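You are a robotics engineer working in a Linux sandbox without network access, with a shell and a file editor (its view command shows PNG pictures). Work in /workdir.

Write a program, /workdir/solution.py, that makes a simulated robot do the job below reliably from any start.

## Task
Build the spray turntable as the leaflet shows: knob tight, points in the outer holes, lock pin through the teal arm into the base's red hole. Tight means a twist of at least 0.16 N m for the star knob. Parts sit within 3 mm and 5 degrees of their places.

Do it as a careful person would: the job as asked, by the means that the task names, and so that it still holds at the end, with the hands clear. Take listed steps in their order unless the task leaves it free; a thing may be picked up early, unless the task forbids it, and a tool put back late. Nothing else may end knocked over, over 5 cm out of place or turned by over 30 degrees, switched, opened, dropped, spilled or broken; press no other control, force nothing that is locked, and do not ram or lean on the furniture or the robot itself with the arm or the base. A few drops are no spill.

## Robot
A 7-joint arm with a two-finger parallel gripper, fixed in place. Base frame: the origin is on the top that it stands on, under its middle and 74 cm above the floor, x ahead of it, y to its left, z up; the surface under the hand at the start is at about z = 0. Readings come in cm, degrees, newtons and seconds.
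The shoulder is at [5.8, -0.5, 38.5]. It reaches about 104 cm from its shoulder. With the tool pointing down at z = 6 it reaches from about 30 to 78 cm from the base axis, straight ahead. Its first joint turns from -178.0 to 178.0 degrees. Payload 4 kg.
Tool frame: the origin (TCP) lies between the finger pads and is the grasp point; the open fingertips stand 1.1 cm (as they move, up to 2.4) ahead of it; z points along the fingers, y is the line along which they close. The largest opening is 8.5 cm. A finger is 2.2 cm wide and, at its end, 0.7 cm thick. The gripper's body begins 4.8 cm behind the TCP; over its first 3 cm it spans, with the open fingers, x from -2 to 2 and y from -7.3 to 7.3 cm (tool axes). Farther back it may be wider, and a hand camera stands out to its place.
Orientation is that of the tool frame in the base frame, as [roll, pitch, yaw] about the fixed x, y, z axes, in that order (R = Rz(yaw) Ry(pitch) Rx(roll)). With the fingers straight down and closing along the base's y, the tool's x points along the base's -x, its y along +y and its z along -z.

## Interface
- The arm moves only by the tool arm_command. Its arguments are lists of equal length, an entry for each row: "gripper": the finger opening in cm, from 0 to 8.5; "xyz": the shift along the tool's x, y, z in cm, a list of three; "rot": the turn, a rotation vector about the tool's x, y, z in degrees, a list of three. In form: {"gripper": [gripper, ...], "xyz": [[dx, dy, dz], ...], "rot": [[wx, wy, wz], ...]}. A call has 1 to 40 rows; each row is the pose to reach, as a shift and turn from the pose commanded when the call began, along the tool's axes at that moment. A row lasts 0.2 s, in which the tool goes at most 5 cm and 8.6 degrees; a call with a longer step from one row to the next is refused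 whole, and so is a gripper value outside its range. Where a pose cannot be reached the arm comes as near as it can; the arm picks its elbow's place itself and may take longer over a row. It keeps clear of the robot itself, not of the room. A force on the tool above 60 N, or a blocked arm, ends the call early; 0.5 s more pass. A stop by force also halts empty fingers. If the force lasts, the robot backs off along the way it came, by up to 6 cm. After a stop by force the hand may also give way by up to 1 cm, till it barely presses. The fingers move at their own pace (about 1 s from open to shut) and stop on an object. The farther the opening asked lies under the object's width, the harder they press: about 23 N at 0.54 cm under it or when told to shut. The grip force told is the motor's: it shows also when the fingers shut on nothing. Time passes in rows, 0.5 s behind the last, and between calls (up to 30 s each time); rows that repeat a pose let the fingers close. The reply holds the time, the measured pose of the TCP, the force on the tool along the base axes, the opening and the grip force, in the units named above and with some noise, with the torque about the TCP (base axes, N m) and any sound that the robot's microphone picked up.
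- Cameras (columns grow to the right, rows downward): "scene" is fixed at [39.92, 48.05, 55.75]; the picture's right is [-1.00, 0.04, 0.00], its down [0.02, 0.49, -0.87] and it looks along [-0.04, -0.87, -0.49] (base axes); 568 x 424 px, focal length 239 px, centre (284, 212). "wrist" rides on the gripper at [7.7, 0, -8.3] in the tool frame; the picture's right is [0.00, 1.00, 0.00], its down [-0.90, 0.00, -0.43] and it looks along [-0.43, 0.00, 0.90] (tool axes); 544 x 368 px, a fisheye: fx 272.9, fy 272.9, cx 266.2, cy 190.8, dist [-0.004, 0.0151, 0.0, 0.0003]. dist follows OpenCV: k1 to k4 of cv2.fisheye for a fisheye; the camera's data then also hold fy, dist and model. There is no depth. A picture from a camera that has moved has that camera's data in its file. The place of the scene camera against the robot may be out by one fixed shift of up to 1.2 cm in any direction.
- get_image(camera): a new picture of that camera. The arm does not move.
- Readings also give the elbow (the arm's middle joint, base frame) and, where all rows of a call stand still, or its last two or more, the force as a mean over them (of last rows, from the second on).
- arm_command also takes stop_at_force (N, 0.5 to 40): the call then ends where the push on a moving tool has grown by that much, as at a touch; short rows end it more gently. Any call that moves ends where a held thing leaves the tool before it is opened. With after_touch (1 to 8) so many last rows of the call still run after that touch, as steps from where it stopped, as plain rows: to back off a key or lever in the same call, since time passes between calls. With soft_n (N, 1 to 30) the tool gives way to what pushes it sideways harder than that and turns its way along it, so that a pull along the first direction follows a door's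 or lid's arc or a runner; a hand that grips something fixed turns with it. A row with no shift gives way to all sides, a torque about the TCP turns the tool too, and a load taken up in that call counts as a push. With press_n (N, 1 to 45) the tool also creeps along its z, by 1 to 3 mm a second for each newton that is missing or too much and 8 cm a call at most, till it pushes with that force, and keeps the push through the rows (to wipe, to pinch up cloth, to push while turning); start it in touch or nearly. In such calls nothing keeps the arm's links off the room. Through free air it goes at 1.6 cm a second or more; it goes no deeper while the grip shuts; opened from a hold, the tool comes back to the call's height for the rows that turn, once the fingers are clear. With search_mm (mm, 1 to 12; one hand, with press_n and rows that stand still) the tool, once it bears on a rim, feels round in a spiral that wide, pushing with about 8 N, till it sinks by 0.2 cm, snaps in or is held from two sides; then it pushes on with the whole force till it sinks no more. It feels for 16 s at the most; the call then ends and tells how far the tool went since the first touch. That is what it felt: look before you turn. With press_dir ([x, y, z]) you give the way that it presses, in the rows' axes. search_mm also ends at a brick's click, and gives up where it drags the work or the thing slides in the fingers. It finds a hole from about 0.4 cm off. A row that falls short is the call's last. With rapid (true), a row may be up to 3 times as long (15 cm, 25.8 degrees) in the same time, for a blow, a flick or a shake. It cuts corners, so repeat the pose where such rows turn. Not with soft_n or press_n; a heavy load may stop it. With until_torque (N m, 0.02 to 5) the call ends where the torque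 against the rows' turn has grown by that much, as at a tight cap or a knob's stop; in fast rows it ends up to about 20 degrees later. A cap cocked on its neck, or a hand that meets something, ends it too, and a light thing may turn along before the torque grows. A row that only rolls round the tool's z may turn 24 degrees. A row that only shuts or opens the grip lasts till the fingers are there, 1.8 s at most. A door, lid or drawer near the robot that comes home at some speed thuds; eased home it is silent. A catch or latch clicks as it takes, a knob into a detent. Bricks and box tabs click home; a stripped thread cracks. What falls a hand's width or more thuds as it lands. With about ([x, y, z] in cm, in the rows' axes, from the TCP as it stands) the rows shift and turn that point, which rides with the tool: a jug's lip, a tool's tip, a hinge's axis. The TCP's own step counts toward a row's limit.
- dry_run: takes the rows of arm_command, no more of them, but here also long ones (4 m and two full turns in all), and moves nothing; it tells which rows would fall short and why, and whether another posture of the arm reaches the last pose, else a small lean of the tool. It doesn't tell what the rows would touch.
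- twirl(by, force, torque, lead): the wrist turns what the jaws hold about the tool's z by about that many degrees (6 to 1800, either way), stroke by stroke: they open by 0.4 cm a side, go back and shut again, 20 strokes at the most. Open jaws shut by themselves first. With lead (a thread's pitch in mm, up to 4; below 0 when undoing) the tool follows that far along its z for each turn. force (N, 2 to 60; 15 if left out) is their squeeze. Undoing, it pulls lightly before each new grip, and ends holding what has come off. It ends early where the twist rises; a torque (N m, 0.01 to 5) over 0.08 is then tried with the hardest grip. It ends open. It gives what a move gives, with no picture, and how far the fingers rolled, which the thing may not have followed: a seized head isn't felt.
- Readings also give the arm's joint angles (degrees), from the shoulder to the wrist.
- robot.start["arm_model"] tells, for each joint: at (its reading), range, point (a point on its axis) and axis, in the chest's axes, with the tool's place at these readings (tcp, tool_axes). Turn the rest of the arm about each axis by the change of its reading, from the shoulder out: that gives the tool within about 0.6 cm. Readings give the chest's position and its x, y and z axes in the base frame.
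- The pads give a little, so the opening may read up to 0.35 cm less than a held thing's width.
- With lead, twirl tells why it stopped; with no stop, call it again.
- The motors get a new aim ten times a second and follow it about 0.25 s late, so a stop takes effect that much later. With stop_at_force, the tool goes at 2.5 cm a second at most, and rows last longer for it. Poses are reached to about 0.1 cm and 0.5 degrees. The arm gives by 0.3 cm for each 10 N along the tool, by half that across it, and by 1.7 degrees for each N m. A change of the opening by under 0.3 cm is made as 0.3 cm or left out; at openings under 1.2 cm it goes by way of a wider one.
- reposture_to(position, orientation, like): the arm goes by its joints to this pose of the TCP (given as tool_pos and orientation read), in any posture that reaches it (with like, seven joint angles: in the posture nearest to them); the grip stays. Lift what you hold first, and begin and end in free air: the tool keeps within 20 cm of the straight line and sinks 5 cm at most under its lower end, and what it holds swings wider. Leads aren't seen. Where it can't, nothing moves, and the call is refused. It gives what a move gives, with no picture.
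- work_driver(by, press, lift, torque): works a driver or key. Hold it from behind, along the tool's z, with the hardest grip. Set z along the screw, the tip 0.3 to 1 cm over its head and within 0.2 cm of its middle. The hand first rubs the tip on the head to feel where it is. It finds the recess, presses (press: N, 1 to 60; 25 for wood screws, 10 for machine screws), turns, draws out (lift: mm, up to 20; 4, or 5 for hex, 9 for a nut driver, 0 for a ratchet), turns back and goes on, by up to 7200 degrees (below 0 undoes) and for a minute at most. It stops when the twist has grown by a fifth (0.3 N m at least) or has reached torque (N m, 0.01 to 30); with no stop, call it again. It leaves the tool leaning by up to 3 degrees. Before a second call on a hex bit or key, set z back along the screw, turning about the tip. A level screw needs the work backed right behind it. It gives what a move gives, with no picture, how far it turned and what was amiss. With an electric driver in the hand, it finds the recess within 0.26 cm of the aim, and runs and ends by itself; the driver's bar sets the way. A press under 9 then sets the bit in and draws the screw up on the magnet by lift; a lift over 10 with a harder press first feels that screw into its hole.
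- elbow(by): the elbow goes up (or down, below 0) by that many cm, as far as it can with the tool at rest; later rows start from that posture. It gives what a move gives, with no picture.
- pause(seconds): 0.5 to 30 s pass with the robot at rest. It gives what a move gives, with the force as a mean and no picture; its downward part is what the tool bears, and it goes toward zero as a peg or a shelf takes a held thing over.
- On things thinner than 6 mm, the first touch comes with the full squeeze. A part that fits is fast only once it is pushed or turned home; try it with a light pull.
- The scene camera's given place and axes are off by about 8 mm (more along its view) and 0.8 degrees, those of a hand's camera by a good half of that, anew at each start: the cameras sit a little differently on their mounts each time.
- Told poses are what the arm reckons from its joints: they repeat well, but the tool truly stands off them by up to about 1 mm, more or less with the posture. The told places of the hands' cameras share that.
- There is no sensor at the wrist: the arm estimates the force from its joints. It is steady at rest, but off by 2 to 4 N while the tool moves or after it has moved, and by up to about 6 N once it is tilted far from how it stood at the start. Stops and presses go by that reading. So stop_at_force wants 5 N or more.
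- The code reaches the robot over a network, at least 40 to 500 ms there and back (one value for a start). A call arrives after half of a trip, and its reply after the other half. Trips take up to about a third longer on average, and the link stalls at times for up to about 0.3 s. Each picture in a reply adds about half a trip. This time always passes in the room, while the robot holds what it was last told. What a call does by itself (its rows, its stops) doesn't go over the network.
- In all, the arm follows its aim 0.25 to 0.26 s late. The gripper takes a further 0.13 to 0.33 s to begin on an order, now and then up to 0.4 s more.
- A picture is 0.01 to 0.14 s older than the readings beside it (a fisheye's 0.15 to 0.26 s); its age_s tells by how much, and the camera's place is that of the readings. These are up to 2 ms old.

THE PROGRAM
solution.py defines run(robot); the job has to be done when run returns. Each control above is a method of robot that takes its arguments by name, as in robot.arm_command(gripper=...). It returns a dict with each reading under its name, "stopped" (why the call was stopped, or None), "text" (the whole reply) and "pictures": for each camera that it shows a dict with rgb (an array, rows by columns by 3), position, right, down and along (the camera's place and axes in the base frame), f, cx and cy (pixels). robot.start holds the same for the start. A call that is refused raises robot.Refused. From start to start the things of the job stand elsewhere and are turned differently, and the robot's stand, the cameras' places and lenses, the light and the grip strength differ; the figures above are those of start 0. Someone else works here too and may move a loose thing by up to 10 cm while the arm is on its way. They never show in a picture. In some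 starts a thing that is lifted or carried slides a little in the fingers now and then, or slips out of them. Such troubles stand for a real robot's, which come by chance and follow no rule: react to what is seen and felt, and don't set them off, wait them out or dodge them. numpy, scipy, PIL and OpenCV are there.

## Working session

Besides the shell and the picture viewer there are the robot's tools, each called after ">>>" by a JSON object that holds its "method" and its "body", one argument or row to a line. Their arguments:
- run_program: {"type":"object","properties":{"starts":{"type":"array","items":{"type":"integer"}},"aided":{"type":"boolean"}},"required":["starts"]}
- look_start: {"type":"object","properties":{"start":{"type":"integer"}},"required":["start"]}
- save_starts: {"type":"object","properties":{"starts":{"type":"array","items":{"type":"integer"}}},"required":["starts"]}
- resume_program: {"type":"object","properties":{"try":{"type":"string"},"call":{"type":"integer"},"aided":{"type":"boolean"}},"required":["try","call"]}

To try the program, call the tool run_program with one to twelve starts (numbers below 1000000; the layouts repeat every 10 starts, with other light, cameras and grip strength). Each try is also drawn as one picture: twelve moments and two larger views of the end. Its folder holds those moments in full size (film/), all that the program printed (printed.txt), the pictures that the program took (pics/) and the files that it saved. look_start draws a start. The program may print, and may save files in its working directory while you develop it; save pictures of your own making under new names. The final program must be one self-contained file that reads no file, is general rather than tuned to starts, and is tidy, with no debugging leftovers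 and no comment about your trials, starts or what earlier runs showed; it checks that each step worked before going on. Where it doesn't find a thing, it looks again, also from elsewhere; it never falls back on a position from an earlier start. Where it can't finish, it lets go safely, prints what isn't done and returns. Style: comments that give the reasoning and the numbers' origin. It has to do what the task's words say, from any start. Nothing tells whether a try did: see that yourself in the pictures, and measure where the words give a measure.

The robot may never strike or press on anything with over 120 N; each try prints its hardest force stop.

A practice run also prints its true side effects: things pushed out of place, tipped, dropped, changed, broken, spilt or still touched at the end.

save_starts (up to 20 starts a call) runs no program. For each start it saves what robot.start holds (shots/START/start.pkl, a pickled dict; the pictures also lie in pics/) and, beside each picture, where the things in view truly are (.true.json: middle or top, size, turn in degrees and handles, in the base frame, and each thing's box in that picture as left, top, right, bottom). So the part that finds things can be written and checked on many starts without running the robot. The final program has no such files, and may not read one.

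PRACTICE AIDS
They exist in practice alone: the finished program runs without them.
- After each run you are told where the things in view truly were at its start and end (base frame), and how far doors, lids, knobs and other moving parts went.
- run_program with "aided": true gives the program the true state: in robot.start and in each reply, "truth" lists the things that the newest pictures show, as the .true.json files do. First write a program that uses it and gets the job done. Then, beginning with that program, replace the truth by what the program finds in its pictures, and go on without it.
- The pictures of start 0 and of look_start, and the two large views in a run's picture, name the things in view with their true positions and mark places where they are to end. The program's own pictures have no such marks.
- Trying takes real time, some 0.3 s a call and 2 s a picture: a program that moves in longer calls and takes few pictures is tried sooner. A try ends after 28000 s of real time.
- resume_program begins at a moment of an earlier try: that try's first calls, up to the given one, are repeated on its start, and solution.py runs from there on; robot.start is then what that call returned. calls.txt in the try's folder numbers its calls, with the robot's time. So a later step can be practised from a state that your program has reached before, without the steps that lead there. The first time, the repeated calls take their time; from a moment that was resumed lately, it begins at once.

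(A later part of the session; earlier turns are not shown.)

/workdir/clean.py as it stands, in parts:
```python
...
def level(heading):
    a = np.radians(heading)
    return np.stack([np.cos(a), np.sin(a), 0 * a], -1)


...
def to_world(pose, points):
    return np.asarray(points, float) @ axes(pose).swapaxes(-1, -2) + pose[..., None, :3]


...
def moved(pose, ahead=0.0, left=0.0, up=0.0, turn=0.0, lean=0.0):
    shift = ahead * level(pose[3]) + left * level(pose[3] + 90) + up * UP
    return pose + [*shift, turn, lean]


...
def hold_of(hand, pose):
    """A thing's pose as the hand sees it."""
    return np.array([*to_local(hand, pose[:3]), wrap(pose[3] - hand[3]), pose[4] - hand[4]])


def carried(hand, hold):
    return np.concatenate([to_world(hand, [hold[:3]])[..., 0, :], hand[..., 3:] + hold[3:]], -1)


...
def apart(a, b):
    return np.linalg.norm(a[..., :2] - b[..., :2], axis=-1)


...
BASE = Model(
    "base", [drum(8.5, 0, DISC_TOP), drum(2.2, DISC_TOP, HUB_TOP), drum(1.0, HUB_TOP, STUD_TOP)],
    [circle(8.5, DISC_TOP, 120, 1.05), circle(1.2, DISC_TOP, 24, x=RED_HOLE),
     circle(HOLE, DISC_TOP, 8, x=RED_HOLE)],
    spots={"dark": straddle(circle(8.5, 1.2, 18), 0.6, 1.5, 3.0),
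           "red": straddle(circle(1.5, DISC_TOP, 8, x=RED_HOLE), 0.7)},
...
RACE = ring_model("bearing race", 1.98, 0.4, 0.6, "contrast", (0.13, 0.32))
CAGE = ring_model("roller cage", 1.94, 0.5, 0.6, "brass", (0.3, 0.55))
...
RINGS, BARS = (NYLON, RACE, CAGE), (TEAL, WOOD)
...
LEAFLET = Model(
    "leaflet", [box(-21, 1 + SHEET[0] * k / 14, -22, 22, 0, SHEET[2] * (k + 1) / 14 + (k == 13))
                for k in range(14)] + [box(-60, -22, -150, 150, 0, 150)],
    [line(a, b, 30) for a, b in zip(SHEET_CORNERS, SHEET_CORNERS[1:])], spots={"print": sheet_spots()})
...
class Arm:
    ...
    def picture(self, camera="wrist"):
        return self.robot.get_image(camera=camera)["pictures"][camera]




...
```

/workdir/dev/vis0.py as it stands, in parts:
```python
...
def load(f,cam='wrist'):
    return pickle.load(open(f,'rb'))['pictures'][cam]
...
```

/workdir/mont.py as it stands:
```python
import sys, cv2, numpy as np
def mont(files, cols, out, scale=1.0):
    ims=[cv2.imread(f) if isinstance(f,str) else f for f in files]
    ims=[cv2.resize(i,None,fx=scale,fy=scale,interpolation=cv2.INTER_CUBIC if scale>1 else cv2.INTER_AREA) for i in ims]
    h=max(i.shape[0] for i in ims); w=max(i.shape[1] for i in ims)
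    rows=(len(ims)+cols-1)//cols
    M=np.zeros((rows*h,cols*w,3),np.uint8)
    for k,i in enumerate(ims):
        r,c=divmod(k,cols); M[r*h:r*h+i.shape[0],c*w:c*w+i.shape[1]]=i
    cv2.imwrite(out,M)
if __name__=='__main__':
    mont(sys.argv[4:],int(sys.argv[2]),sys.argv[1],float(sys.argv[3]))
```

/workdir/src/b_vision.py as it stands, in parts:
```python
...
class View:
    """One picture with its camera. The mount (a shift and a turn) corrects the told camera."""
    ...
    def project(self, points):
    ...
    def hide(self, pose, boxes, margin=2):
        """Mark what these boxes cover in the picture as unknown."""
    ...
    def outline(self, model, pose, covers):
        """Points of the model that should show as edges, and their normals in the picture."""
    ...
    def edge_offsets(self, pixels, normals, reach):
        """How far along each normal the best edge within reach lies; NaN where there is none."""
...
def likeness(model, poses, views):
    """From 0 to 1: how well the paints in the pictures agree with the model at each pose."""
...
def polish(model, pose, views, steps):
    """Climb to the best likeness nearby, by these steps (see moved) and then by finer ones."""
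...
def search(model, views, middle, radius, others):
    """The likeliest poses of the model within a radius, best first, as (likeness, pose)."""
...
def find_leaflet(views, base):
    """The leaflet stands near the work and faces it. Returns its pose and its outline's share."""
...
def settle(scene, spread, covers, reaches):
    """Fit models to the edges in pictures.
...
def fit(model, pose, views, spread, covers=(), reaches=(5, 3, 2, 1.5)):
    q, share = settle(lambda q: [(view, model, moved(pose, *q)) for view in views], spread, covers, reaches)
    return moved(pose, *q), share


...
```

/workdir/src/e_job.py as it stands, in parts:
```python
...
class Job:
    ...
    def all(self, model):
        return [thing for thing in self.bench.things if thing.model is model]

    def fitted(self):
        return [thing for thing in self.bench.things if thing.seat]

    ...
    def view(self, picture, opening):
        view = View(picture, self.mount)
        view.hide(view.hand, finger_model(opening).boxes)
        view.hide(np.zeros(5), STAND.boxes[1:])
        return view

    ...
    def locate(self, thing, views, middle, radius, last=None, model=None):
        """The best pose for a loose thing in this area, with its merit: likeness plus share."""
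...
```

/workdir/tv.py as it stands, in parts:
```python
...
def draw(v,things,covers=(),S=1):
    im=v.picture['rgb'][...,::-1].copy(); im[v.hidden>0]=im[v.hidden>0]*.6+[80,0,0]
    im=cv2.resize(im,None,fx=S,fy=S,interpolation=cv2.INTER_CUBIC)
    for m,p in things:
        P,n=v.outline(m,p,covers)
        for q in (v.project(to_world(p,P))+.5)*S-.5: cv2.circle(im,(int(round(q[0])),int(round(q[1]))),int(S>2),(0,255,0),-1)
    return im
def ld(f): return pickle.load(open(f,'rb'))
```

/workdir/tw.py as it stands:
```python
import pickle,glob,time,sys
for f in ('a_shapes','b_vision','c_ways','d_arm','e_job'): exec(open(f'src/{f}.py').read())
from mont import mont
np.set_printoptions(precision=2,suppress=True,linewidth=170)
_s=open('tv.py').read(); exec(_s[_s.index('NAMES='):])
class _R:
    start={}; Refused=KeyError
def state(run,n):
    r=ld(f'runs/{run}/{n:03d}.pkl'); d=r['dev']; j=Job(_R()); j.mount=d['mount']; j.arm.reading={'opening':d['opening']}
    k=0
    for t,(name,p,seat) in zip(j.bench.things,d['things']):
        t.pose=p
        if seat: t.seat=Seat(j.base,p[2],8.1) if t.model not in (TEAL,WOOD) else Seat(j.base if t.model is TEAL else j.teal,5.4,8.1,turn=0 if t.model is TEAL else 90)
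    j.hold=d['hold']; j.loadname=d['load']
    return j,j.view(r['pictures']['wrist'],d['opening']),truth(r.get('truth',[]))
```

View /workdir/v/a.png

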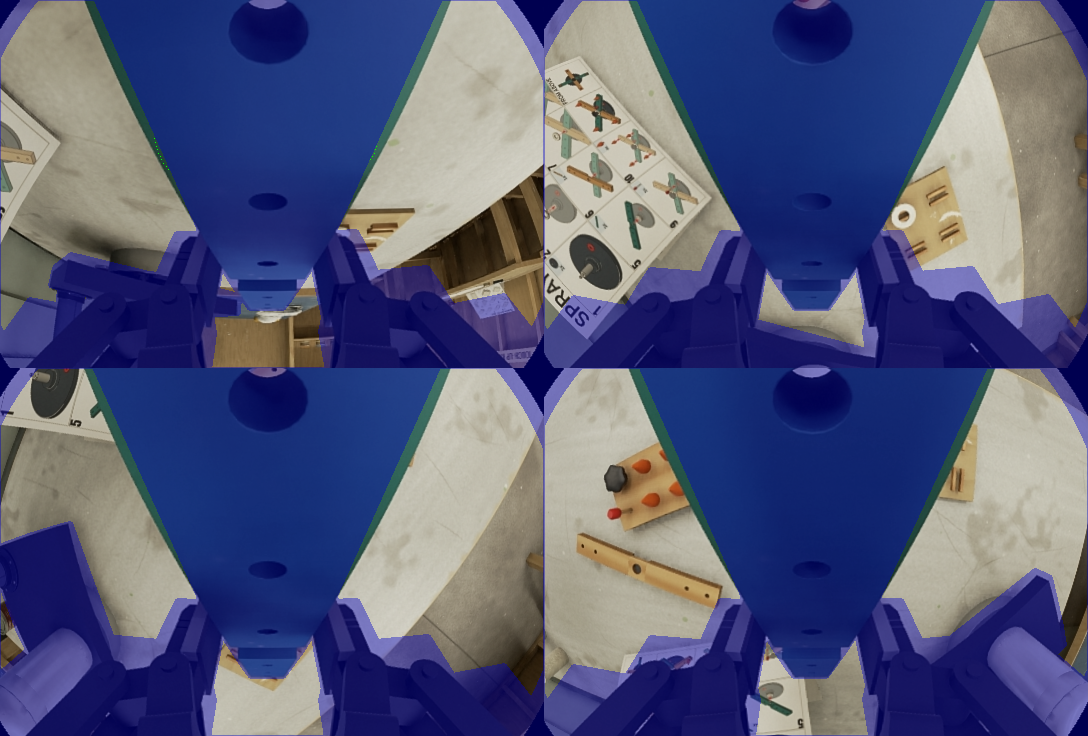

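```bash
cd /workdir && cat > t34.py <<'E'
from tw import *
ims=[]
def st(run,n):
    j,v,T=state(run,n)
    if j.loadname:
        th=[t for t in j.bench.things if t.model.name==j.loadname][0]
        th.pose=carried(v.hand,j.hold); j.load=th
        v.hide(th.pose,th.model.boxes)
    return j,v,T
for run,n in (('014_start43',100),('014_start45',57),('014_start45',94),('014_start46',65)):
    vs=[st(run,k)[1] for k in (n-2,n-1,n)]
    j,v,T=st(run,n)
    pose,share=fit(BASE,j.base.pose,vs,(0.4,0.4,0,0,0),j.fitted())
    print(n,pose,share,j.base.pose,[t.pose for t in T if t.model is BASE], [len(v.outline(BASE,pose,j.fitted())[0]) for v in vs], search(BASE,vs,j.base.pose,14,[])[:2], likeness(BASE,pose[None],vs))
    ims.append(draw(v,[(BASE,pose)],j.fitted()))
cv2.imwrite('v/a.png',np.vstack([np.hstack(ims[k:k+2]) for k in (0,2)]))
E
timeout 300 python t34.py; grep -n "blocked" -B6 -A3 runs/014_start4[35]/log.txt | cut -c1-330
```

```text
100 [ 45.48 -12.04  -0.   212.15   0.  ] 1.0 [ 45.5  -12.04  -0.   212.15   0.  ] [array([  45.5,  -12. ,    0. , -149. ,    0. ])] [76, 77, 77] [(np.float64(0.35491187976357713), array([ 44.53, -12.08,   0.  , 213.33,   0.  ])), (np.float64(0.29030447128491527), array([ 40.83,  -5.95,   0.  , 152.5 ,   0.  ]))] [0.3]
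57 [ 45.06  -4.77  -0.   284.97   0.  ] 1.0 [ 45.    -4.77  -0.   284.97   0.  ] [array([ 45. ,  -4.8,   0. , -75. ,   0. ])] [76, 75, 76] [(np.float64(0.33296915279921663), array([45.36, -4.38,  0.  ,  5.83,  0.  ])), (np.float64(0.32790121544947787), array([ 37.36, -16.22,   0.  , 210.  ,   0.  ]))] [0.31]
94 [ 45.07  -4.77  -0.   284.97   0.  ] 1.0 [ 45.05  -4.77  -0.   284.97   0.  ] [array([ 45. ,  -4.8,   0. , -75. ,   0. ])] [76, 76, 76] [(np.float64(0.4094937975688647), array([ 44.93,  -5.17,   0.  , 279.17,   0.  ])), (np.float64(0.32487297654151914), array([ 37.55,  -7.77,   0.  , 206.67,   0.  ]))] [0.37]
65 [50.6  -6.98 -0.   27.9   0.  ] 1.0 [50.66 -7.03 -0.   27.9   0.  ] [array([50.8, -7. ,  0. , 28. ,  0. ])] [76, 76, 76] [(np.float64(0.30612673514928573), array([ 43.8 , -10.38,   0.  , 247.5 ,   0.  ])), (np.float64(0.30603488631870435), array([50.22, -8.14,  0.  , 25.83,  0.  ]))] [0.28]
runs/014_start43/log.txt-52-  84 c46   pic 14
runs/014_start43/log.txt-53-  88 c49   pic 15
runs/014_start43/log.txt-54-  92 c52   pic 16
runs/014_start43/log.txt-55-  96 c55   pic 17
runs/014_start43/log.txt-56- 100 c58   pic 18
runs/014_start43/log.txt-57- 105 c61   pic 19
runs/014_start43/log.txt:58: 110 c63    arm_c {} [24.23, -2.73, 18.0] F [-0.4, 1.0, 1.5] o 5.0 [-86  50 -66 138  31  39  92] ['the upper arm leant on something, up to 71 N', 'hardest press of base, trunk or arm so far: 71 N', 'stops so far: 1', 'stopped in row 15: the arm was blocked (upper arm on something outside); the command
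runs/014_start43/log.txt:59: 110 c63 SETBACK in seek stopped in row 15: the arm was blocked (upper arm on something outside); the commanded pose is now the measured one
runs/014_start43/log.txt-60- 111 c64    arm_c {} [24.22, -2.73, 18.0] F [-0.5, 1.2, 1.4] o 5.0 [-86  50 -66 138  31  39  92] ['hardest press of base, trunk or arm so far: 71 N', 'stops so far: 1']
runs/014_start43/log.txt-61- 117 c66    arm_c {} [45.59, -12.11, 34.95] F [-0.7, 0.2, 0.1] o 5.0 [-50  15 -42 105  14  54 -14] ['hardest press of base, trunk or arm so far: 71 N', 'stops so far: 1']
runs/014_start43/log.txt-62- 117 c67   pic 20
--
runs/014_start45/log.txt-46-  74 c34 track [ 45.04  -4.81   0.   285.21  -0.  ] err[ 0.04 -0.01  0.  ] a0.2 tilt0 
runs/014_start45/log.txt-47-  75 c35    arm_c {} [44.71, -4.76, 10.47] F [0.9, -0.1, -1.2] o 3.96 [-34  51 -32 145 -22 -43  39] ['out of reach, approached as far as the arm can: row 1 (row 1: joint 4 at its end (1 is at the shoulder); short by 0.2 cm and 3.0 degrees)']
runs/014_start45/log.txt-48-  75 c36   pic 10
runs/014_start45/log.txt-49-  75 c36 measure_hold s0.75 [ -0.32  -0.02  -1.45   0.   -32.91] [45.11 -4.76  9.05 -0.13 -3.44] err[ 0.01 -0.06 -0.05] tilt3 
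runs/014_start45/log.txt-50-  75 c36 track [ 44.99  -4.81   0.   285.3   -0.  ] err[-0.01 -0.01  0.  ] a0.3 tilt0 
runs/014_start45/log.txt-51-  76 c37    arm_c {} [44.7, -4.79, 10.51] F [1.2, -1.5, -1.5] o 3.96 [-44  58 -46 145 -34 -51  56] ['out of reach, approached as far as the arm can: row 1 (row 1: joint 4 at its end (1 is at the shoulder); short by 0.2 cm and 3.0 degrees)']
runs/014_start45/log.txt:52:  78 c38    arm_c {'stop_at_force': 7} [44.92, -5.27, 9.13] F [0.8, 0.8, -1.6] o 3.96 [-59  99 -85 145 -50 -92  96] ['the upper arm leant on something, up to 30 N', 'stops so far: 1', 'stopped in row 6: the arm was blocked (upper arm on something outside); the commanded pose is now the measured one']
runs/014_start45/log.txt:53:  78 c38 SETBACK in insert stopped in row 6: the arm was blocked (upper arm on something outside); the commanded pose is now the measured one
runs/014_start45/log.txt-54-  80 c39    arm_c {} [44.8, -5.09, 15.05] F [0.7, -1.2, -1.5] o 3.96 [-59  89 -95 145 -64 -90  94] ['the upper arm leant on something, up to 13 N', 'stops so far: 1']
runs/014_start45/log.txt-55-  84 c41    arm_c {} [45.01, -4.81, 35.02] F [1.4, -1.1, -1.6] o 3.96 [ -56   62 -114  108 -115  -98  113] ['stops so far: 1']
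runs/014_start45/log.txt-56-  84 c42   pic 11
```

View /workdir/v/a.png

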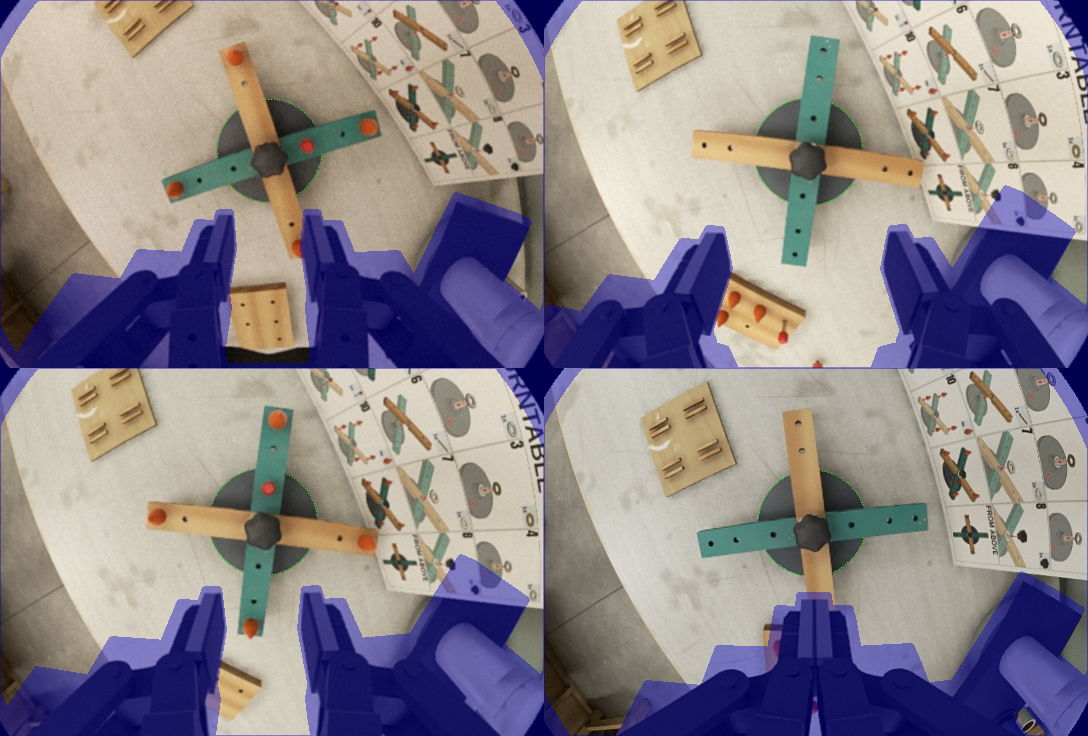

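```bash
cd /workdir && cat runs/014_start43/printed.txt runs/014_start45/printed.txt; head -52 runs/014_start43/log.txt | cut -c1-170; sed -n 1,47p runs/014_start45/log.txt | cut -c1-170; python - <<'E'
import pickle
s=pickle.load(open('shots/0/start.pkl','rb'))
import json
print(s['arm_model'])
E
```

```text
roller cage: stopped in row 15: the arm was blocked (upper arm on something outside); the commanded pose is now the measured one
Stopped: the base is not where it was.
The turntable is built.
real 910
lower bearing race: stopped in row 6: the arm was blocked (upper arm on something outside); the commanded pose is now the measured one
lock pin: there is no way to take the lock pin to its place
lock pin: the base is not where it was
Stopped: the base is not where it was.
The turntable is built.
real 1020
  10 c2    repos {} [47.41, -12.19, 35.02] F [-0.2, -0.3, 0.0] o 8.53 [-17  13  -1 103   0  53   0] 
  12 c5   pic 1
  16 c8   pic 2
  22 c11   pic 3
  22 c11 take_stock mount [-0.02  0.38 -0.45 -0.19 -0.41 -0.14]
        base [ 45.47 -12.11  -0.   212.46  -0.  ] err[-0.03 -0.11 -0.  ] a-0.5 tilt0
        bearing board [ 74.45 -34.26   0.   141.74  -0.  ]
        point block [ 38.99  22.08  -0.   111.64   0.  ]
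        teal arm [ 59.45 -39.83   0.9  138.92  -0.  ] err[-0.15 -0.13  0.  ] a-0.1 tilt0
        wooden arm [ 21.99   5.06   0.9  117.28  -0.  ] err[-0.01 -0.04 -0.  ] a0.3 tilt0
        star knob [39.79 28.18  4.6  22.56  0.  ] err[ 0.09 -0.22 -0.  ] tilt0
        lock pin none
        painting point [36.24 20.87  3.    0.    0.  ] err[ 0.04 -0.23 -0.  ] tilt0
        painting point [38.25 15.8   3.    0.   -0.  ] err[ 0.05 -0.2  -0.  ] tilt0
        painting point [43.8  17.95  3.    0.    0.  ] err[ 0.   -0.25 -0.  ] tilt0
        painting point [41.77 23.1   3.    0.    0.  ] err[ 0.07 -0.2  -0.  ] tilt0
        nylon washer [ 69.19 -34.66   1.8    0.    -0.  ] err[-0.01 -0.16  0.  ] tilt0
        bearing race [ 79.96 -33.98   1.8    0.    -0.  ] err[-0.04 -0.18  0.  ] tilt0
        bearing race [ 73.69 -28.99   1.8    0.    -0.  ] err[-0.01 -0.19  0.  ] tilt0
        roller cage none
        leaflet [ 27.82 -19.91   0.   410.2    0.  ] (13s)
  22 c11 make_room [ 27.82 -19.91   0.   410.2    0.  ] 
  22 c13 plan bearing race hand [ 73.66 -29.     3.28  15.    10.  ] hold [ -0.22   0.    -1.46   0.   -10.  ] n6 
  41 c15   pic 4
  41 c15 spot bearing race 0.12 [ 73.66 -28.88   1.8   15.    -0.  ] err[-0.04 -0.08  0.  ] tilt0 
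  43 c17   pic 5
  43 c17 spot bearing race 0.05 [ 73.71 -28.85   1.8   15.    -0.  ] err[ 0.01 -0.05  0.  ] tilt0 
  46 c19    arm_c {'stop_at_force': 10} [73.7, -28.9, 3.21] F [-1.2, 1.9, 0.7] o 5.32 [-30  79 -16  37  10  58  39] 
  48 c20 pick [-0.27  0.   -1.44 -0.   -9.8 ] o3.97 
  53 c23   pic 6
  53 c23 measure_hold s0.78 [-0.37 -0.02 -1.41 -0.   -9.95] [ 45.44 -12.    10.33 -15.3   -0.26] err[-0.06 -0.    0.03] tilt1 
  53 c23 track [ 45.52 -12.11  -0.   212.46  -0.  ] err[ 0.02 -0.11 -0.  ] a-0.5 tilt0 
  55 c25   pic 7
  55 c25 measure_hold s0.78 [-0.37 -0.01 -1.45 -0.   -9.19] [ 45.48 -12.1    8.99 -15.29   0.97] err[-0.02  0.   -0.01] tilt0 
  55 c25 track [ 45.53 -12.1   -0.   212.44  -0.  ] err[ 0.03 -0.1  -0.  ] a-0.6 tilt0 
  56 c27   pic 8
  56 c27 measure_hold s0.81 [-0.37 -0.01 -1.45  0.   -9.32] [ 45.56 -12.08   9.   -14.78  -0.3 ] err[-0.04  0.02  0.  ] tilt1 
  56 c27 track [ 45.51 -12.09  -0.   212.43  -0.  ] err[ 0.01 -0.09 -0.  ] a-0.6 tilt0 
  58 c29   pic 9
  58 c29 measure_hold s0.75 [-0.37 -0.01 -1.46 -0.   -9.22] [ 45.57 -12.15   9.01 -15.3   -0.18] err[-0.03 -0.05  0.01] tilt1 
  58 c29 track [ 45.52 -12.1   -0.   212.44  -0.  ] err[ 0.02 -0.1  -0.  ] a-0.6 tilt0 
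  62 c31    arm_c {'stop_at_force': 7} [45.62, -12.12, 5.82] F [1.0, -0.5, 1.7] o 3.92 [-18  47   0 123   3   1   0] 
  62 c31 insert True [  -0.03    0.01    0.02 -359.92    0.28] hand [ 45.65 -12.13   5.8  345.     9.22] 
  65 c34   pic 10
  65 c34 track [ 45.51 -12.13  -0.   212.33  -0.  ] err[ 0.01 -0.13 -0.  ] a-0.7 tilt0 
  65 c34 sits bearing race True share 0.83 [-0.02 -0.03 -0.   -0.    0.  ] 
  65 c34 confirm bearing race True [ 45.51 -12.13   3.4  -14.92   0.  ] err[ 0.01 -0.03  0.  ] tilt0 
  65 c34 persist =================== lower bearing race 
  70 c37   pic 11
  75 c40   pic 12
  80 c43   pic 13
  84 c46   pic 14
  10 c2    repos {} [46.29, -3.08, 35.01] F [-0.4, -0.7, -0.9] o 8.51 [ -2  10   3 108  -1  52   1] 
  12 c5   pic 1
  16 c8   pic 2
  22 c11   pic 3
  22 c11 take_stock mount [0.13 0.18 1.11 0.1  0.33 0.45]
        base [ 45.04  -4.77  -0.   285.25   0.  ] err[ 0.04  0.03 -0.  ] a0.3 tilt0
        bearing board [ 78.84 -14.78   0.   138.04  -0.  ]
        point block [ 42.85  28.95   0.   170.03  -0.  ]
        teal arm [ 71.12 -28.01   0.9  133.49  -0.  ] err[ 0.02 -0.01  0.  ] a0.5 tilt0
        wooden arm [ 23.38  17.51   0.9  122.04  -0.  ] err[ 0.08  0.01 -0.  ] a0.0 tilt0
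        star knob [37.93 32.79  4.6  19.93  0.  ] err[ 0.03 -0.01 -0.  ] tilt0
        lock pin [36.92 26.93  7.1   0.   -0.  ] err[0.12 0.03 0.  ] tilt0
        painting point [42.32 25.92  3.    0.   -0.  ] err[ 0.02 -0.08 -0.  ] tilt0
        painting point [47.72 25.02  3.    0.    0.  ] err[ 0.02 -0.08 -0.  ] tilt0
        painting point [48.74 30.89  3.    0.    0.  ] err[ 0.04 -0.11 -0.  ] tilt0
        painting point [ 24.07  39.86   1.33 300.1  111.  ] err[-0.85  1.52 -1.72] tilt0
        nylon washer [ 73.59 -14.76   1.8    0.    -0.  ] err[0.09 0.04 0.  ] tilt0
        bearing race [ 84.41 -14.83   1.8    0.    -0.  ] err[ 0.21 -0.03  0.  ] tilt0
        bearing race [78.5  -9.46  1.8   0.   -0.  ] err[ 0.2  -0.06  0.  ] tilt0
        roller cage [ 79.62 -20.29   1.85  -0.    -0.  ] err[ 0.22 -0.19 -0.05] tilt0
        leaflet [ 34.7  -17.02   0.   407.3    0.  ] (8s)
  22 c11 make_room [ 34.7  -17.02   0.   407.3    0.  ] 
  22 c13 plan bearing race hand [78.48 -9.48  3.28 45.   10.  ] hold [ -0.23   0.    -1.46   0.   -10.  ] n6 
  37 c15   pic 4
  37 c15 spot bearing race 0.18 [78.33 -9.42  1.8  45.   -0.  ] err[ 0.03 -0.02  0.  ] tilt0 
  39 c17   pic 5
  39 c17 spot bearing race 0.04 [78.34 -9.38  1.8  45.   -0.  ] err[0.04 0.02 0.  ] tilt0 
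  42 c19    arm_c {'stop_at_force': 10} [78.31, -9.38, 3.26] F [0.4, -0.9, 0.0] o 5.33 [-16  80 -22  36  15  60  52] 
  44 c20 pick [-0.24 -0.   -1.47 -0.   -9.9 ] o3.96 
  49 c23   pic 6
  49 c23 measure_hold s0.80 [ -0.54   0.02  -1.77  -0.   -11.55] [44.76 -4.71 10.11 -0.06 -1.82] err[-0.14 -0.01 -0.29] tilt1 
  49 c23 track [ 45.07  -4.78  -0.   284.94  -0.  ] err[ 0.07  0.02 -0.  ] a-0.1 tilt0 
  51 c25   pic 7
  51 c25 measure_hold s0.76 [ -0.54   0.    -1.75  -0.   -11.48] [45.12 -4.67  9.09 -0.06  0.18] err[-0.18  0.03 -0.31] tilt2 
  51 c25 track [ 45.08  -4.77   0.   284.86  -0.  ] err[0.08 0.03 0.  ] a-0.1 tilt0 
  55 c27    arm_c {'stop_at_force': 7} [45.38, -4.82, 8.25] F [0.2, -0.5, -1.8] o 3.96 [-10  42  -2 128   6  -2   2] ["stopped in row 8: the force on the tool changed by 
  68 c28    arm_c {'press_n': 8} [45.12, -4.79, 7.92] F [1.2, -1.4, -0.2] o 3.96 [ -9  43  -1 129   5  -3   2] ['the tool went since the first touch: [-0.21, 0.02, -0.23]
  69 c29    arm_c {'stop_at_force': 7} [45.12, -4.8, 7.93] F [1.0, -0.7, -0.9] o 3.96 [ -9  43  -1 129   6  -4   2] ["stopped in row 2: the force on the tool changed by a
  69 c29 insert False [-0.14 -0.02  1.81 -0.48  0.32] hand [45.26 -4.78  6.12  0.   11.48] 
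  72 c32   pic 8
  72 c32 measure_hold s0.69 [ -0.32  -0.03  -1.47   0.   -32.4 ] [ 45.25  -4.7    9.3   -0.05 -20.81] err[ 0.05 -0.   -0.  ] tilt21 
  72 c32 track [ 45.05  -4.78   0.   284.9   -0.  ] err[0.05 0.02 0.  ] a-0.1 tilt0 
  74 c33    arm_c {} [44.7, -4.74, 10.47] F [1.8, -0.7, -2.1] o 3.96 [-24  47 -18 145  -9 -39  24] ['out of reach, approached as far as the arm can: row 3 (row 3: joint 4
  74 c34   pic 9
  74 c34 measure_hold s0.69 [ -0.33  -0.02  -1.46   0.   -32.73] [45.1  -4.73  9.04 -0.01 -3.49] err[-0.   -0.03 -0.06] tilt4 
  74 c34 track [ 45.04  -4.81   0.   285.21  -0.  ] err[ 0.04 -0.01  0.  ] a0.2 tilt0 
  75 c35    arm_c {} [44.71, -4.76, 10.47] F [0.9, -0.1, -1.2] o 3.96 [-34  51 -32 145 -22 -43  39] ['out of reach, approached as far as the arm can: row 1 (row 1: joint 
{'at': [-24.82, 27.51, 21.51, 78.5, -10.06, 75.84, -133.44], 'range': [[-175.0, 175.0], [-126.0, 126.0], [-175.0, 175.0], [2.0, 145.0], [-175.0, 175.0], [-117.0, 117.0], [-175.0, 175.0]], 'point': [[6.0, 0.0, -12.83], [5.77, -0.49, 0.0], [14.33, -5.15, 18.66], [23.58, -8.77, 37.21], [37.92, -23.0, 32.01], [44.99, -30.45, 29.42], [45.01, -30.44, 12.68]], 'axis': [[0.0, 0.0, 1.0], [0.4198, 0.9076, 0.0], [-0.4192, 0.1939, -0.8869], [0.6857, 0.7079, -0.1694], [-0.6666, 0.7042, 0.2443], [0.7262, 0.6875, 0.0], [-0.0002, 0.0002, 1.0]], 'slides': [False, False, False, False, False, False, False], 'tcp': [45.01, -30.44, -1.53], 'tool_axes': [[-1.0, 0.0002, -0.0002], [0.0002, 1.0, -0.0002], [0.0002, -0.0002, -1.0]]}
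```

```bash
cd /workdir && grep -h -B1 " elbow " runs/009_start2[0-4]/log.txt | cut -c1-260 | head -24; cat > t35.py <<'E'
from tw import *
for run in ('014_start43','014_start45'):
    last=None
    for f in sorted(glob.glob(f'runs/{run}/*.pkl')):
        r=ld(f)
        for t in r.get('truth',[]):
            if 'leaflet' in t['name']:
                c=(tuple(t['centre']),t['yaw'])
                if c!=last: print(f,c,r.get('time_s'))
                last=c
E
timeout 100 python t35.py
```

```text
runs/014_start43/001.pkl ((28.2, -32.3, 13.3), 140.0) None
runs/014_start43/013.pkl ((24.9, -33.3, 13.3), 143.0) None
runs/014_start43/014.pkl ((24.8, -34.0, 13.3), 144.0) None
runs/014_start45/001.pkl ((28.4, -24.1, 13.3), 137.0) None
runs/014_start45/011.pkl ((28.6, -23.8, 13.3), 137.0) Nonegrep: runs/009_start2[0-4]/log.txt: No such file or directory
```

```bash
cd /workdir && cat > t36.py <<'E'
from tw import *
ims=[]
for run,n,g in (('014_start45',6,[-0.24,0,-1.47,0,-9.9]),('014_start43',6,[-0.27,0,-1.44,0,-9.8])):
    j,v,T=state(run,n)
    g=np.array(g); pose=carried(v.hand,g)
    tr=min([t for t in T if t.model is RACE],key=lambda t:apart(t.pose,pose))
    print('true hold',hold_of(v.hand,tr.pose), v.picture.get('age_s'))
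    near,share=fit(RACE,pose,[v],(0.15,0.1,0.08,0,1.5)); print('near',hold_of(v.hand,near),share)
    starts = [polish(RACE, pose, [v], (0.3, 0, 0.3, 0, 5))[1]]
    starts += [moved(pose, ahead, up=up) for ahead, up in ((0.4, 0), (-0.4, 0), (0, -0.4))]
    starts += [carried(moved(v.hand, lean=lean), g) for lean in (3, -3)]
    res=[]
    for s in starts:
        p,sh=fit(RACE,s,[v],(0.4,0.1,0.4,0,8)); print('  ',hold_of(v.hand,s),hold_of(v.hand,p),round(sh,2),likeness(RACE,p[None],[v])); res.append((sh,p))
    best=max(res,key=lambda a:a[0])[1]
    c=v.project(pose[:3]).astype(int)
    for p in (near,best):
        im=draw(v,[(RACE,p)],(),5); ims.append(im[(c[1]-50)*5:(c[1]+50)*5,(c[0]-60)*5:(c[0]+60)*5])
cv2.imwrite('v/a.png',np.vstack([np.hstack(ims[k:k+2]) for k in (0,2)]))
E
timeout 100 python t36.py
```

```text
true hold [-0.35  0.02 -1.51 93.06 -9.73] 0.17
near [-0.37  0.01 -1.54 -0.   -8.43] 0.6704545454545454
   [-0.59 -0.   -1.72  0.   -6.15] [ -0.52   0.01  -1.74  -0.   -10.57] 0.8 [0.59]
   [ 0.15 -0.   -1.54  0.   -9.9 ] [ -0.21   0.02  -1.47   0.   -10.99] 0.65 [0.66]
   [-0.63 -0.   -1.4   0.   -9.9 ] [-0.48  0.01 -1.4   0.   -9.  ] 0.4 [0.63]
   [-0.31 -0.   -1.86  0.   -9.9 ] [ -0.55   0.02  -1.78  -0.   -11.69] 0.79 [0.57]
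   [-0.16 -0.   -1.48  0.   -6.9 ] [ -0.5    0.03  -1.75   0.   -12.87] 0.67 [0.61]
   [ -0.32   0.    -1.46   0.   -12.9 ] [ -0.51   0.01  -1.72  -0.   -10.43] 0.8 [0.57]
true hold [ -0.32  -0.    -1.45 130.3   -9.69] 0.205
near [-0.37 -0.02 -1.41 -0.   -9.89] 0.7662337662337663
   [ -0.24   0.    -1.29   0.   -17.3 ] [ -0.49  -0.01  -1.56  -0.   -16.94] 0.77 [0.66]
   [ 0.12  0.   -1.51  0.   -9.8 ] [ -0.23   0.01  -1.5   -0.   -18.52] 0.55 [0.58]
   [-0.66  0.   -1.37  0.   -9.8 ] [-0.61 -0.01 -1.61 -0.   -8.23] 0.64 [0.61]
   [-0.34  0.   -1.83  0.   -9.8 ] [ -0.54  -0.02  -1.75   0.   -15.77] 0.73 [0.59]
   [-0.19 -0.   -1.45  0.   -6.8 ] [ -0.39  -0.02  -1.46   0.   -10.18] 0.81 [0.59]
   [ -0.34   0.    -1.42   0.   -12.8 ] [ -0.45  -0.02  -1.52   0.   -13.78] 0.73 [0.58]
```

View /workdir/v/a.png

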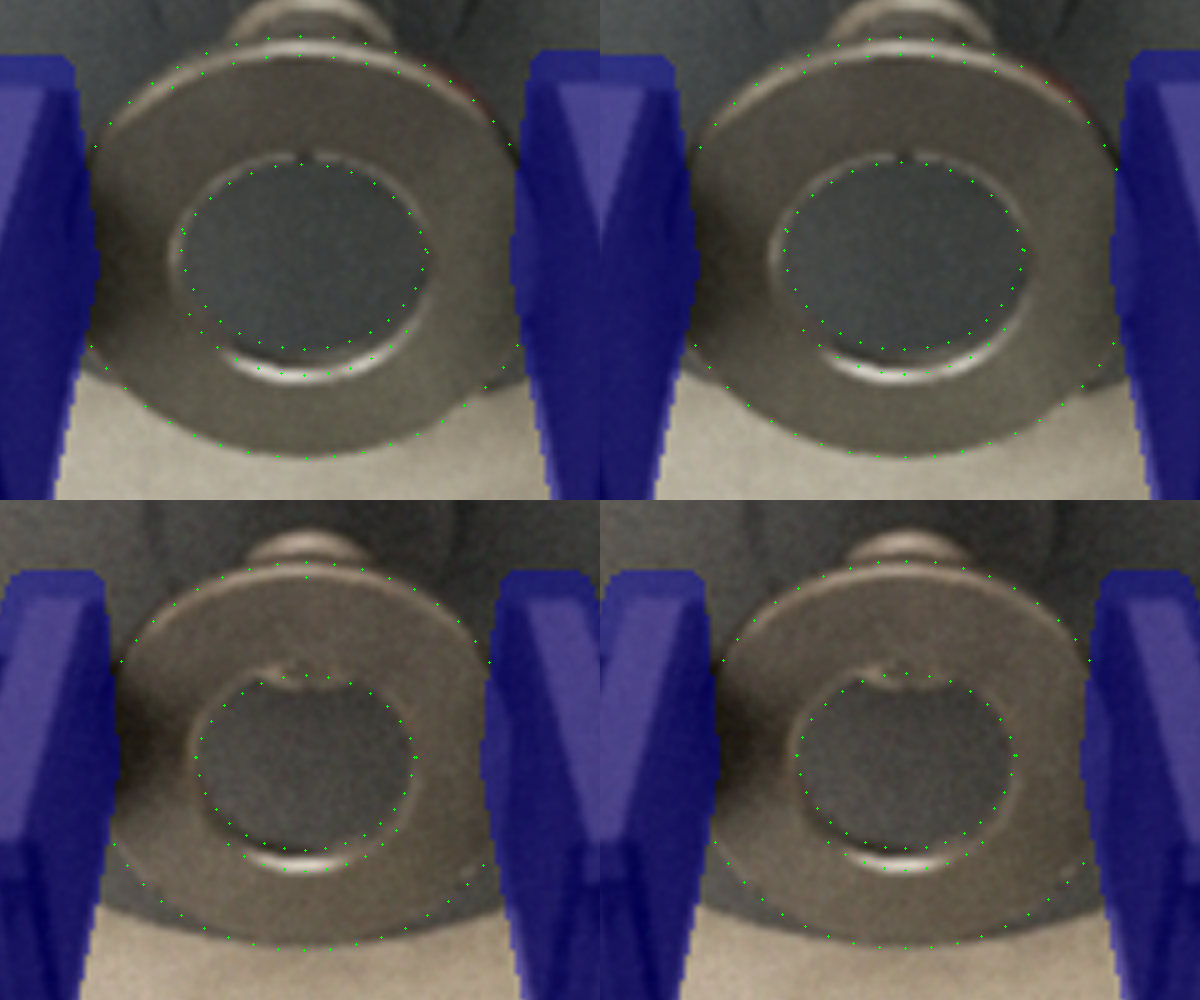

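```bash
cd /workdir && cat > t37.py <<'E'
from tw import *
import os
D={m.name:[] for m in RINGS}
for run in sorted(os.listdir('runs')):
    if not run.startswith(('013','014')): continue
    for f in sorted(glob.glob(f'runs/{run}/*.pkl'))[3:60]:
        r=ld(f); d=r['dev']
        if 'wrist' not in r['pictures']: continue
        n=int(f[-7:-4])
        hand=View(r['pictures']['wrist'],d['mount']).hand
        if hand[2]>13: continue
        for t in r['truth']:
            if t['name'] in D and t.get('tilt',0)<=1:
                c=np.array(t['centre'])
                if np.linalg.norm(c-hand[:3])<4.5 and (d['load']==t['name'] or c[2]<2):
                    D[t['name']].append((run,n,np.array([*c,hand[3],0]),d['load']==t['name']))
pickle.dump(D,open('v/rings.pkl','wb'))
print({k:(len(a),sum(x[3] for x in a)) for k,a in D.items()})
# offsets by class
for m in RINGS:
    R=m.width/2; top=m.rests[0][0]
    for held in (True,False):
        acc=collections.defaultdict(list)
        for run,n,p,h in D[m.name]:
            if h!=held: continue
            j,v,T=state(run,n)
            # lateral-only fit
            sight=p[:3]-v.place; sight/=np.linalg.norm(sight); a=np.cross(sight,level(p[3]+90)); b=level(p[3]+90)
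            q,sh=settle(lambda q:[(v,m,p+[*(q[0]*a+q[1]*b),0,0])],[0.1,0.1],(),(3,2,1.5))
            p=p+[*(q[0]*a+q[1]*b),0,0]
            P,N=v.outline(m,p,()); px=v.project(to_world(p,P)); o=v.edge_offsets(px,N,2)
            out=np.sign(np.sum((px-v.project(p[:3]))*N,1)); scale=np.linalg.norm(v.place-p[:3])/v.picture['f']
            for pt,oo in zip(P,o*out*scale):
                ang=abs(np.degrees(np.arctan2(pt[1],pt[0])))
                acc[('outer' if np.hypot(*pt[:2])>1.5 else 'inner','top' if pt[2]>0 else 'foot','near' if ang<50 else 'far' if ang>130 else 'side')].append(oo)
        print(m.name,'held' if held else 'lying')
        for k in sorted(acc): a=np.array(acc[k]); print('   ',k,len(a),'found %.2f'%np.mean(~np.isnan(a)),(np.nanpercentile(a,[10,25,50,75,90])*100).round(0))
E
timeout 550 python t37.py
```

```text
{'nylon washer': (27, 19), 'bearing race': (96, 61), 'roller cage': (48, 33)}
nylon washer held
    ('inner', 'foot', 'far') 171 found 0.99 [0. 2. 4. 5. 6.]
    ('inner', 'foot', 'side') 152 found 0.99 [-2. -0.  1.  3.  4.]
    ('inner', 'top', 'far') 171 found 0.96 [-6. -4. -2.  2.  5.]
    ('inner', 'top', 'near') 171 found 1.00 [0. 1. 3. 4. 5.]
    ('inner', 'top', 'side') 177 found 0.95 [-4. -1.  1.  3.  5.]
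    ('outer', 'foot', 'near') 247 found 1.00 [-6. -3. -2. -1. -0.]
    ('outer', 'foot', 'side') 92 found 1.00 [-6. -4. -2. -1. -0.]
    ('outer', 'top', 'far') 247 found 0.96 [-5. -4. -2. -1.  0.]
    ('outer', 'top', 'near') 225 found 0.73 [-9. -7.  0.  5.  7.]
    ('outer', 'top', 'side') 88 found 0.97 [-6. -4. -3. -1.  0.]
nylon washer lying
    ('inner', 'foot', 'far') 72 found 0.90 [1. 3. 4. 5. 5.]
    ('inner', 'foot', 'side') 64 found 0.89 [-1.  0.  3.  7. 10.]
    ('inner', 'top', 'far') 72 found 0.99 [-3. -2. -1.  0.  2.]
    ('inner', 'top', 'near') 72 found 1.00 [-2. -1. -0.  0.  1.]
    ('inner', 'top', 'side') 64 found 1.00 [-2. -2. -1.  0.  1.]
    ('outer', 'foot', 'near') 104 found 0.92 [-9. -7. -5. -4. -3.]
    ('outer', 'foot', 'side') 49 found 0.98 [-7. -5. -4. -2. -1.]
    ('outer', 'top', 'far') 104 found 1.00 [-2. -2. -1. -0.  0.]
    ('outer', 'top', 'near') 68 found 0.97 [-1.  0.  2.  4.  9.]
    ('outer', 'top', 'side') 127 found 1.00 [-5. -3. -2. -1. -0.]
bearing race held
    ('inner', 'foot', 'far') 549 found 0.85 [-2. -0.  2.  6.  9.]
    ('inner', 'foot', 'near') 5 found 1.00 [3. 6. 6. 6. 6.]
    ('inner', 'foot', 'side') 558 found 0.94 [-3. -1.  2.  5.  8.]
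    ('inner', 'top', 'far') 405 found 0.99 [-6. -3. -0.  3.  4.]
    ('inner', 'top', 'near') 544 found 0.97 [-4. -1.  2.  5.  8.]
    ('inner', 'top', 'side') 418 found 0.98 [-4. -2.  0.  3.  6.]
    ('outer', 'foot', 'near') 739 found 0.90 [-7. -5. -2.  0.  2.]
    ('outer', 'foot', 'side') 182 found 0.96 [-8. -7. -4. -1.  2.]
    ('outer', 'top', 'far') 793 found 0.98 [-6. -3. -1.  0.  2.]
    ('outer', 'top', 'near') 458 found 1.00 [-3. -1.  0.  3.  5.]
    ('outer', 'top', 'side') 372 found 0.97 [-5. -3. -1.  0.  2.]
bearing race lying
    ('inner', 'foot', 'far') 315 found 0.72 [-2.  0.  2.  5.  8.]
    ('inner', 'foot', 'side') 298 found 0.92 [-1.  0.  3.  7.  9.]
    ('inner', 'top', 'far') 259 found 1.00 [-5. -4. -2. -1.  0.]
    ('inner', 'top', 'near') 315 found 1.00 [-1. -0.  1.  4.  7.]
    ('inner', 'top', 'side') 232 found 1.00 [-2. -0.  2.  5.  7.]
    ('outer', 'foot', 'near') 455 found 0.79 [-11.  -9.  -6.  -1.   4.]
    ('outer', 'foot', 'side') 202 found 0.98 [-9. -7. -4. -1.  1.]
    ('outer', 'top', 'far') 455 found 1.00 [-5. -2.  0.  1.  3.]
    ('outer', 'top', 'near') 205 found 1.00 [-4. -1.  1.  3.  4.]
    ('outer', 'top', 'side') 568 found 1.00 [-6. -3. -1.  1.  3.]
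roller cage held
    ('inner', 'foot', 'far') 297 found 0.69 [ 2.  4.  6.  8. 10.]
    ('inner', 'foot', 'side') 303 found 0.95 [-2.  0.  3.  6.  8.]
    ('inner', 'top', 'far') 243 found 0.98 [-7. -5. -3.  1.  4.]
    ('inner', 'top', 'near') 297 found 0.99 [-2. -1.  1.  3.  4.]
    ('inner', 'top', 'side') 239 found 0.98 [-5. -2. -0.  2.  4.]
    ('outer', 'foot', 'near') 428 found 0.85 [-7. -5. -2.  0.  3.]
    ('outer', 'foot', 'side') 102 found 0.95 [-8. -6. -3. -0.  1.]
    ('outer', 'top', 'far') 429 found 0.99 [-6. -3. -1. -0.  1.]
    ('outer', 'top', 'near') 214 found 0.98 [-3. -1.  0.  2.  4.]
    ('outer', 'top', 'side') 208 found 1.00 [-5. -3. -1.  1.  2.]
roller cage lying
    ('inner', 'foot', 'far') 135 found 0.70 [-1.  2.  5.  8. 10.]
    ('inner', 'foot', 'near') 7 found 1.00 [-2. -1. -0.  0.  1.]
    ('inner', 'foot', 'side') 142 found 0.96 [-2. -0.  2.  5.  9.]
    ('inner', 'top', 'far') 90 found 0.98 [-6. -5. -2. -0.  1.]
    ('inner', 'top', 'near') 128 found 0.89 [-2. -1.  0.  2.  5.]
    ('inner', 'top', 'side') 90 found 0.94 [-4. -2.  0.  2.  5.]
    ('outer', 'foot', 'near') 182 found 0.88 [-8. -5. -2. -0.  2.]
    ('outer', 'foot', 'side') 68 found 0.94 [-9. -6. -1.  1.  3.]
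    ('outer', 'top', 'far') 195 found 0.92 [-6. -3. -1.  0.  2.]
    ('outer', 'top', 'near') 72 found 0.93 [-4. -2. -1.  2.  6.]
    ('outer', 'top', 'side') 262 found 0.97 [-5. -4. -1.  1.  2.]
```

```bash
cd /workdir && cat > t38.py <<'E'
from tw import *
ims=[]
run='014_start43'
j5,_,_=state(run,5)
vs=[]
for n in (1,2,3,11,12,13):
    r=ld(f'runs/{run}/{n:03d}.pkl'); v=j5.view(r['pictures']['wrist'],r['dev']['opening']); vs.append(v)
    print(n,v.hand)
    ims.append(draw(v,[(LEAFLET,j5.leaflet.pose)]))
print(find_leaflet(vs[:3],j5.base.pose))
tp=np.array([34.3,-25,0,50,0.])
print(likeness(LEAFLET,np.array([tp,j5.leaflet.pose]),vs[:3]),fit(LEAFLET,tp,vs[:3],(1.5,1.5,0,5,0),reaches=(10,8,5,3,2)))
print([ (t['name'],t['centre']) for t in ld(f'runs/{run}/011.pkl')['truth']])
print(j5.locate(j5.all(CAGE)[0],[vs[3]],j5.board.pose,22))
cv2.imwrite('v/a.png',np.vstack([np.hstack(ims[k:k+3]) for k in (0,3)]))
E
timeout 200 python t38.py
```

```text
1 [ 47.36 -12.2   35.05 -16.25   9.87]
2 [ 47.44 -12.24  34.94  43.42   9.81]
3 [ 47.44 -12.24  35.07 -76.64   9.95]
11 [ 74.39 -34.35  17.77 -26.81   9.85]
12 [ 45.49 -12.16  18.18 -17.31   9.65]
13 [ 22.85 -26.63  17.96 -57.5    9.77]
(array([ 27.8 , -19.9 ,   0.  , 410.19,   0.  ]), np.float64(0.6923076923076923))
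[0.69 0.6 ] (array([ 34.06, -25.09,   0.  ,  50.23,   0.  ]), np.float64(0.8344827586206897))
[('turntable base', [45.5, -12.0, 4.1]), ('bearing race', [79.7, -34.1, 1.8]), ('roller cage', [75.1, -39.6, 1.9]), ('bearing race', [45.5, -12.1, 3.4]), ('lower cross arm', [59.6, -39.7, 0.9]), ('upper cross arm', [22.0, 5.1, 0.9]), ('nylon washer', [68.9, -34.5, 1.8]), ('lock pin', [34.1, 26.2, 4.4]), ('painting point', [43.8, 18.2, 3.7]), ('painting point', [38.2, 16.0, 3.7]), ('painting point', [41.7, 23.3, 3.7]), ('painting point', [36.2, 21.1, 3.7]), ('star knob', [39.7, 28.4, 3.8]), ('bearing board', [74.3, -34.3, 0.8])]
(np.float64(1.4293631235758464), array([ 75.06, -39.72,   1.85,  -0.  ,  -0.  ]))
```

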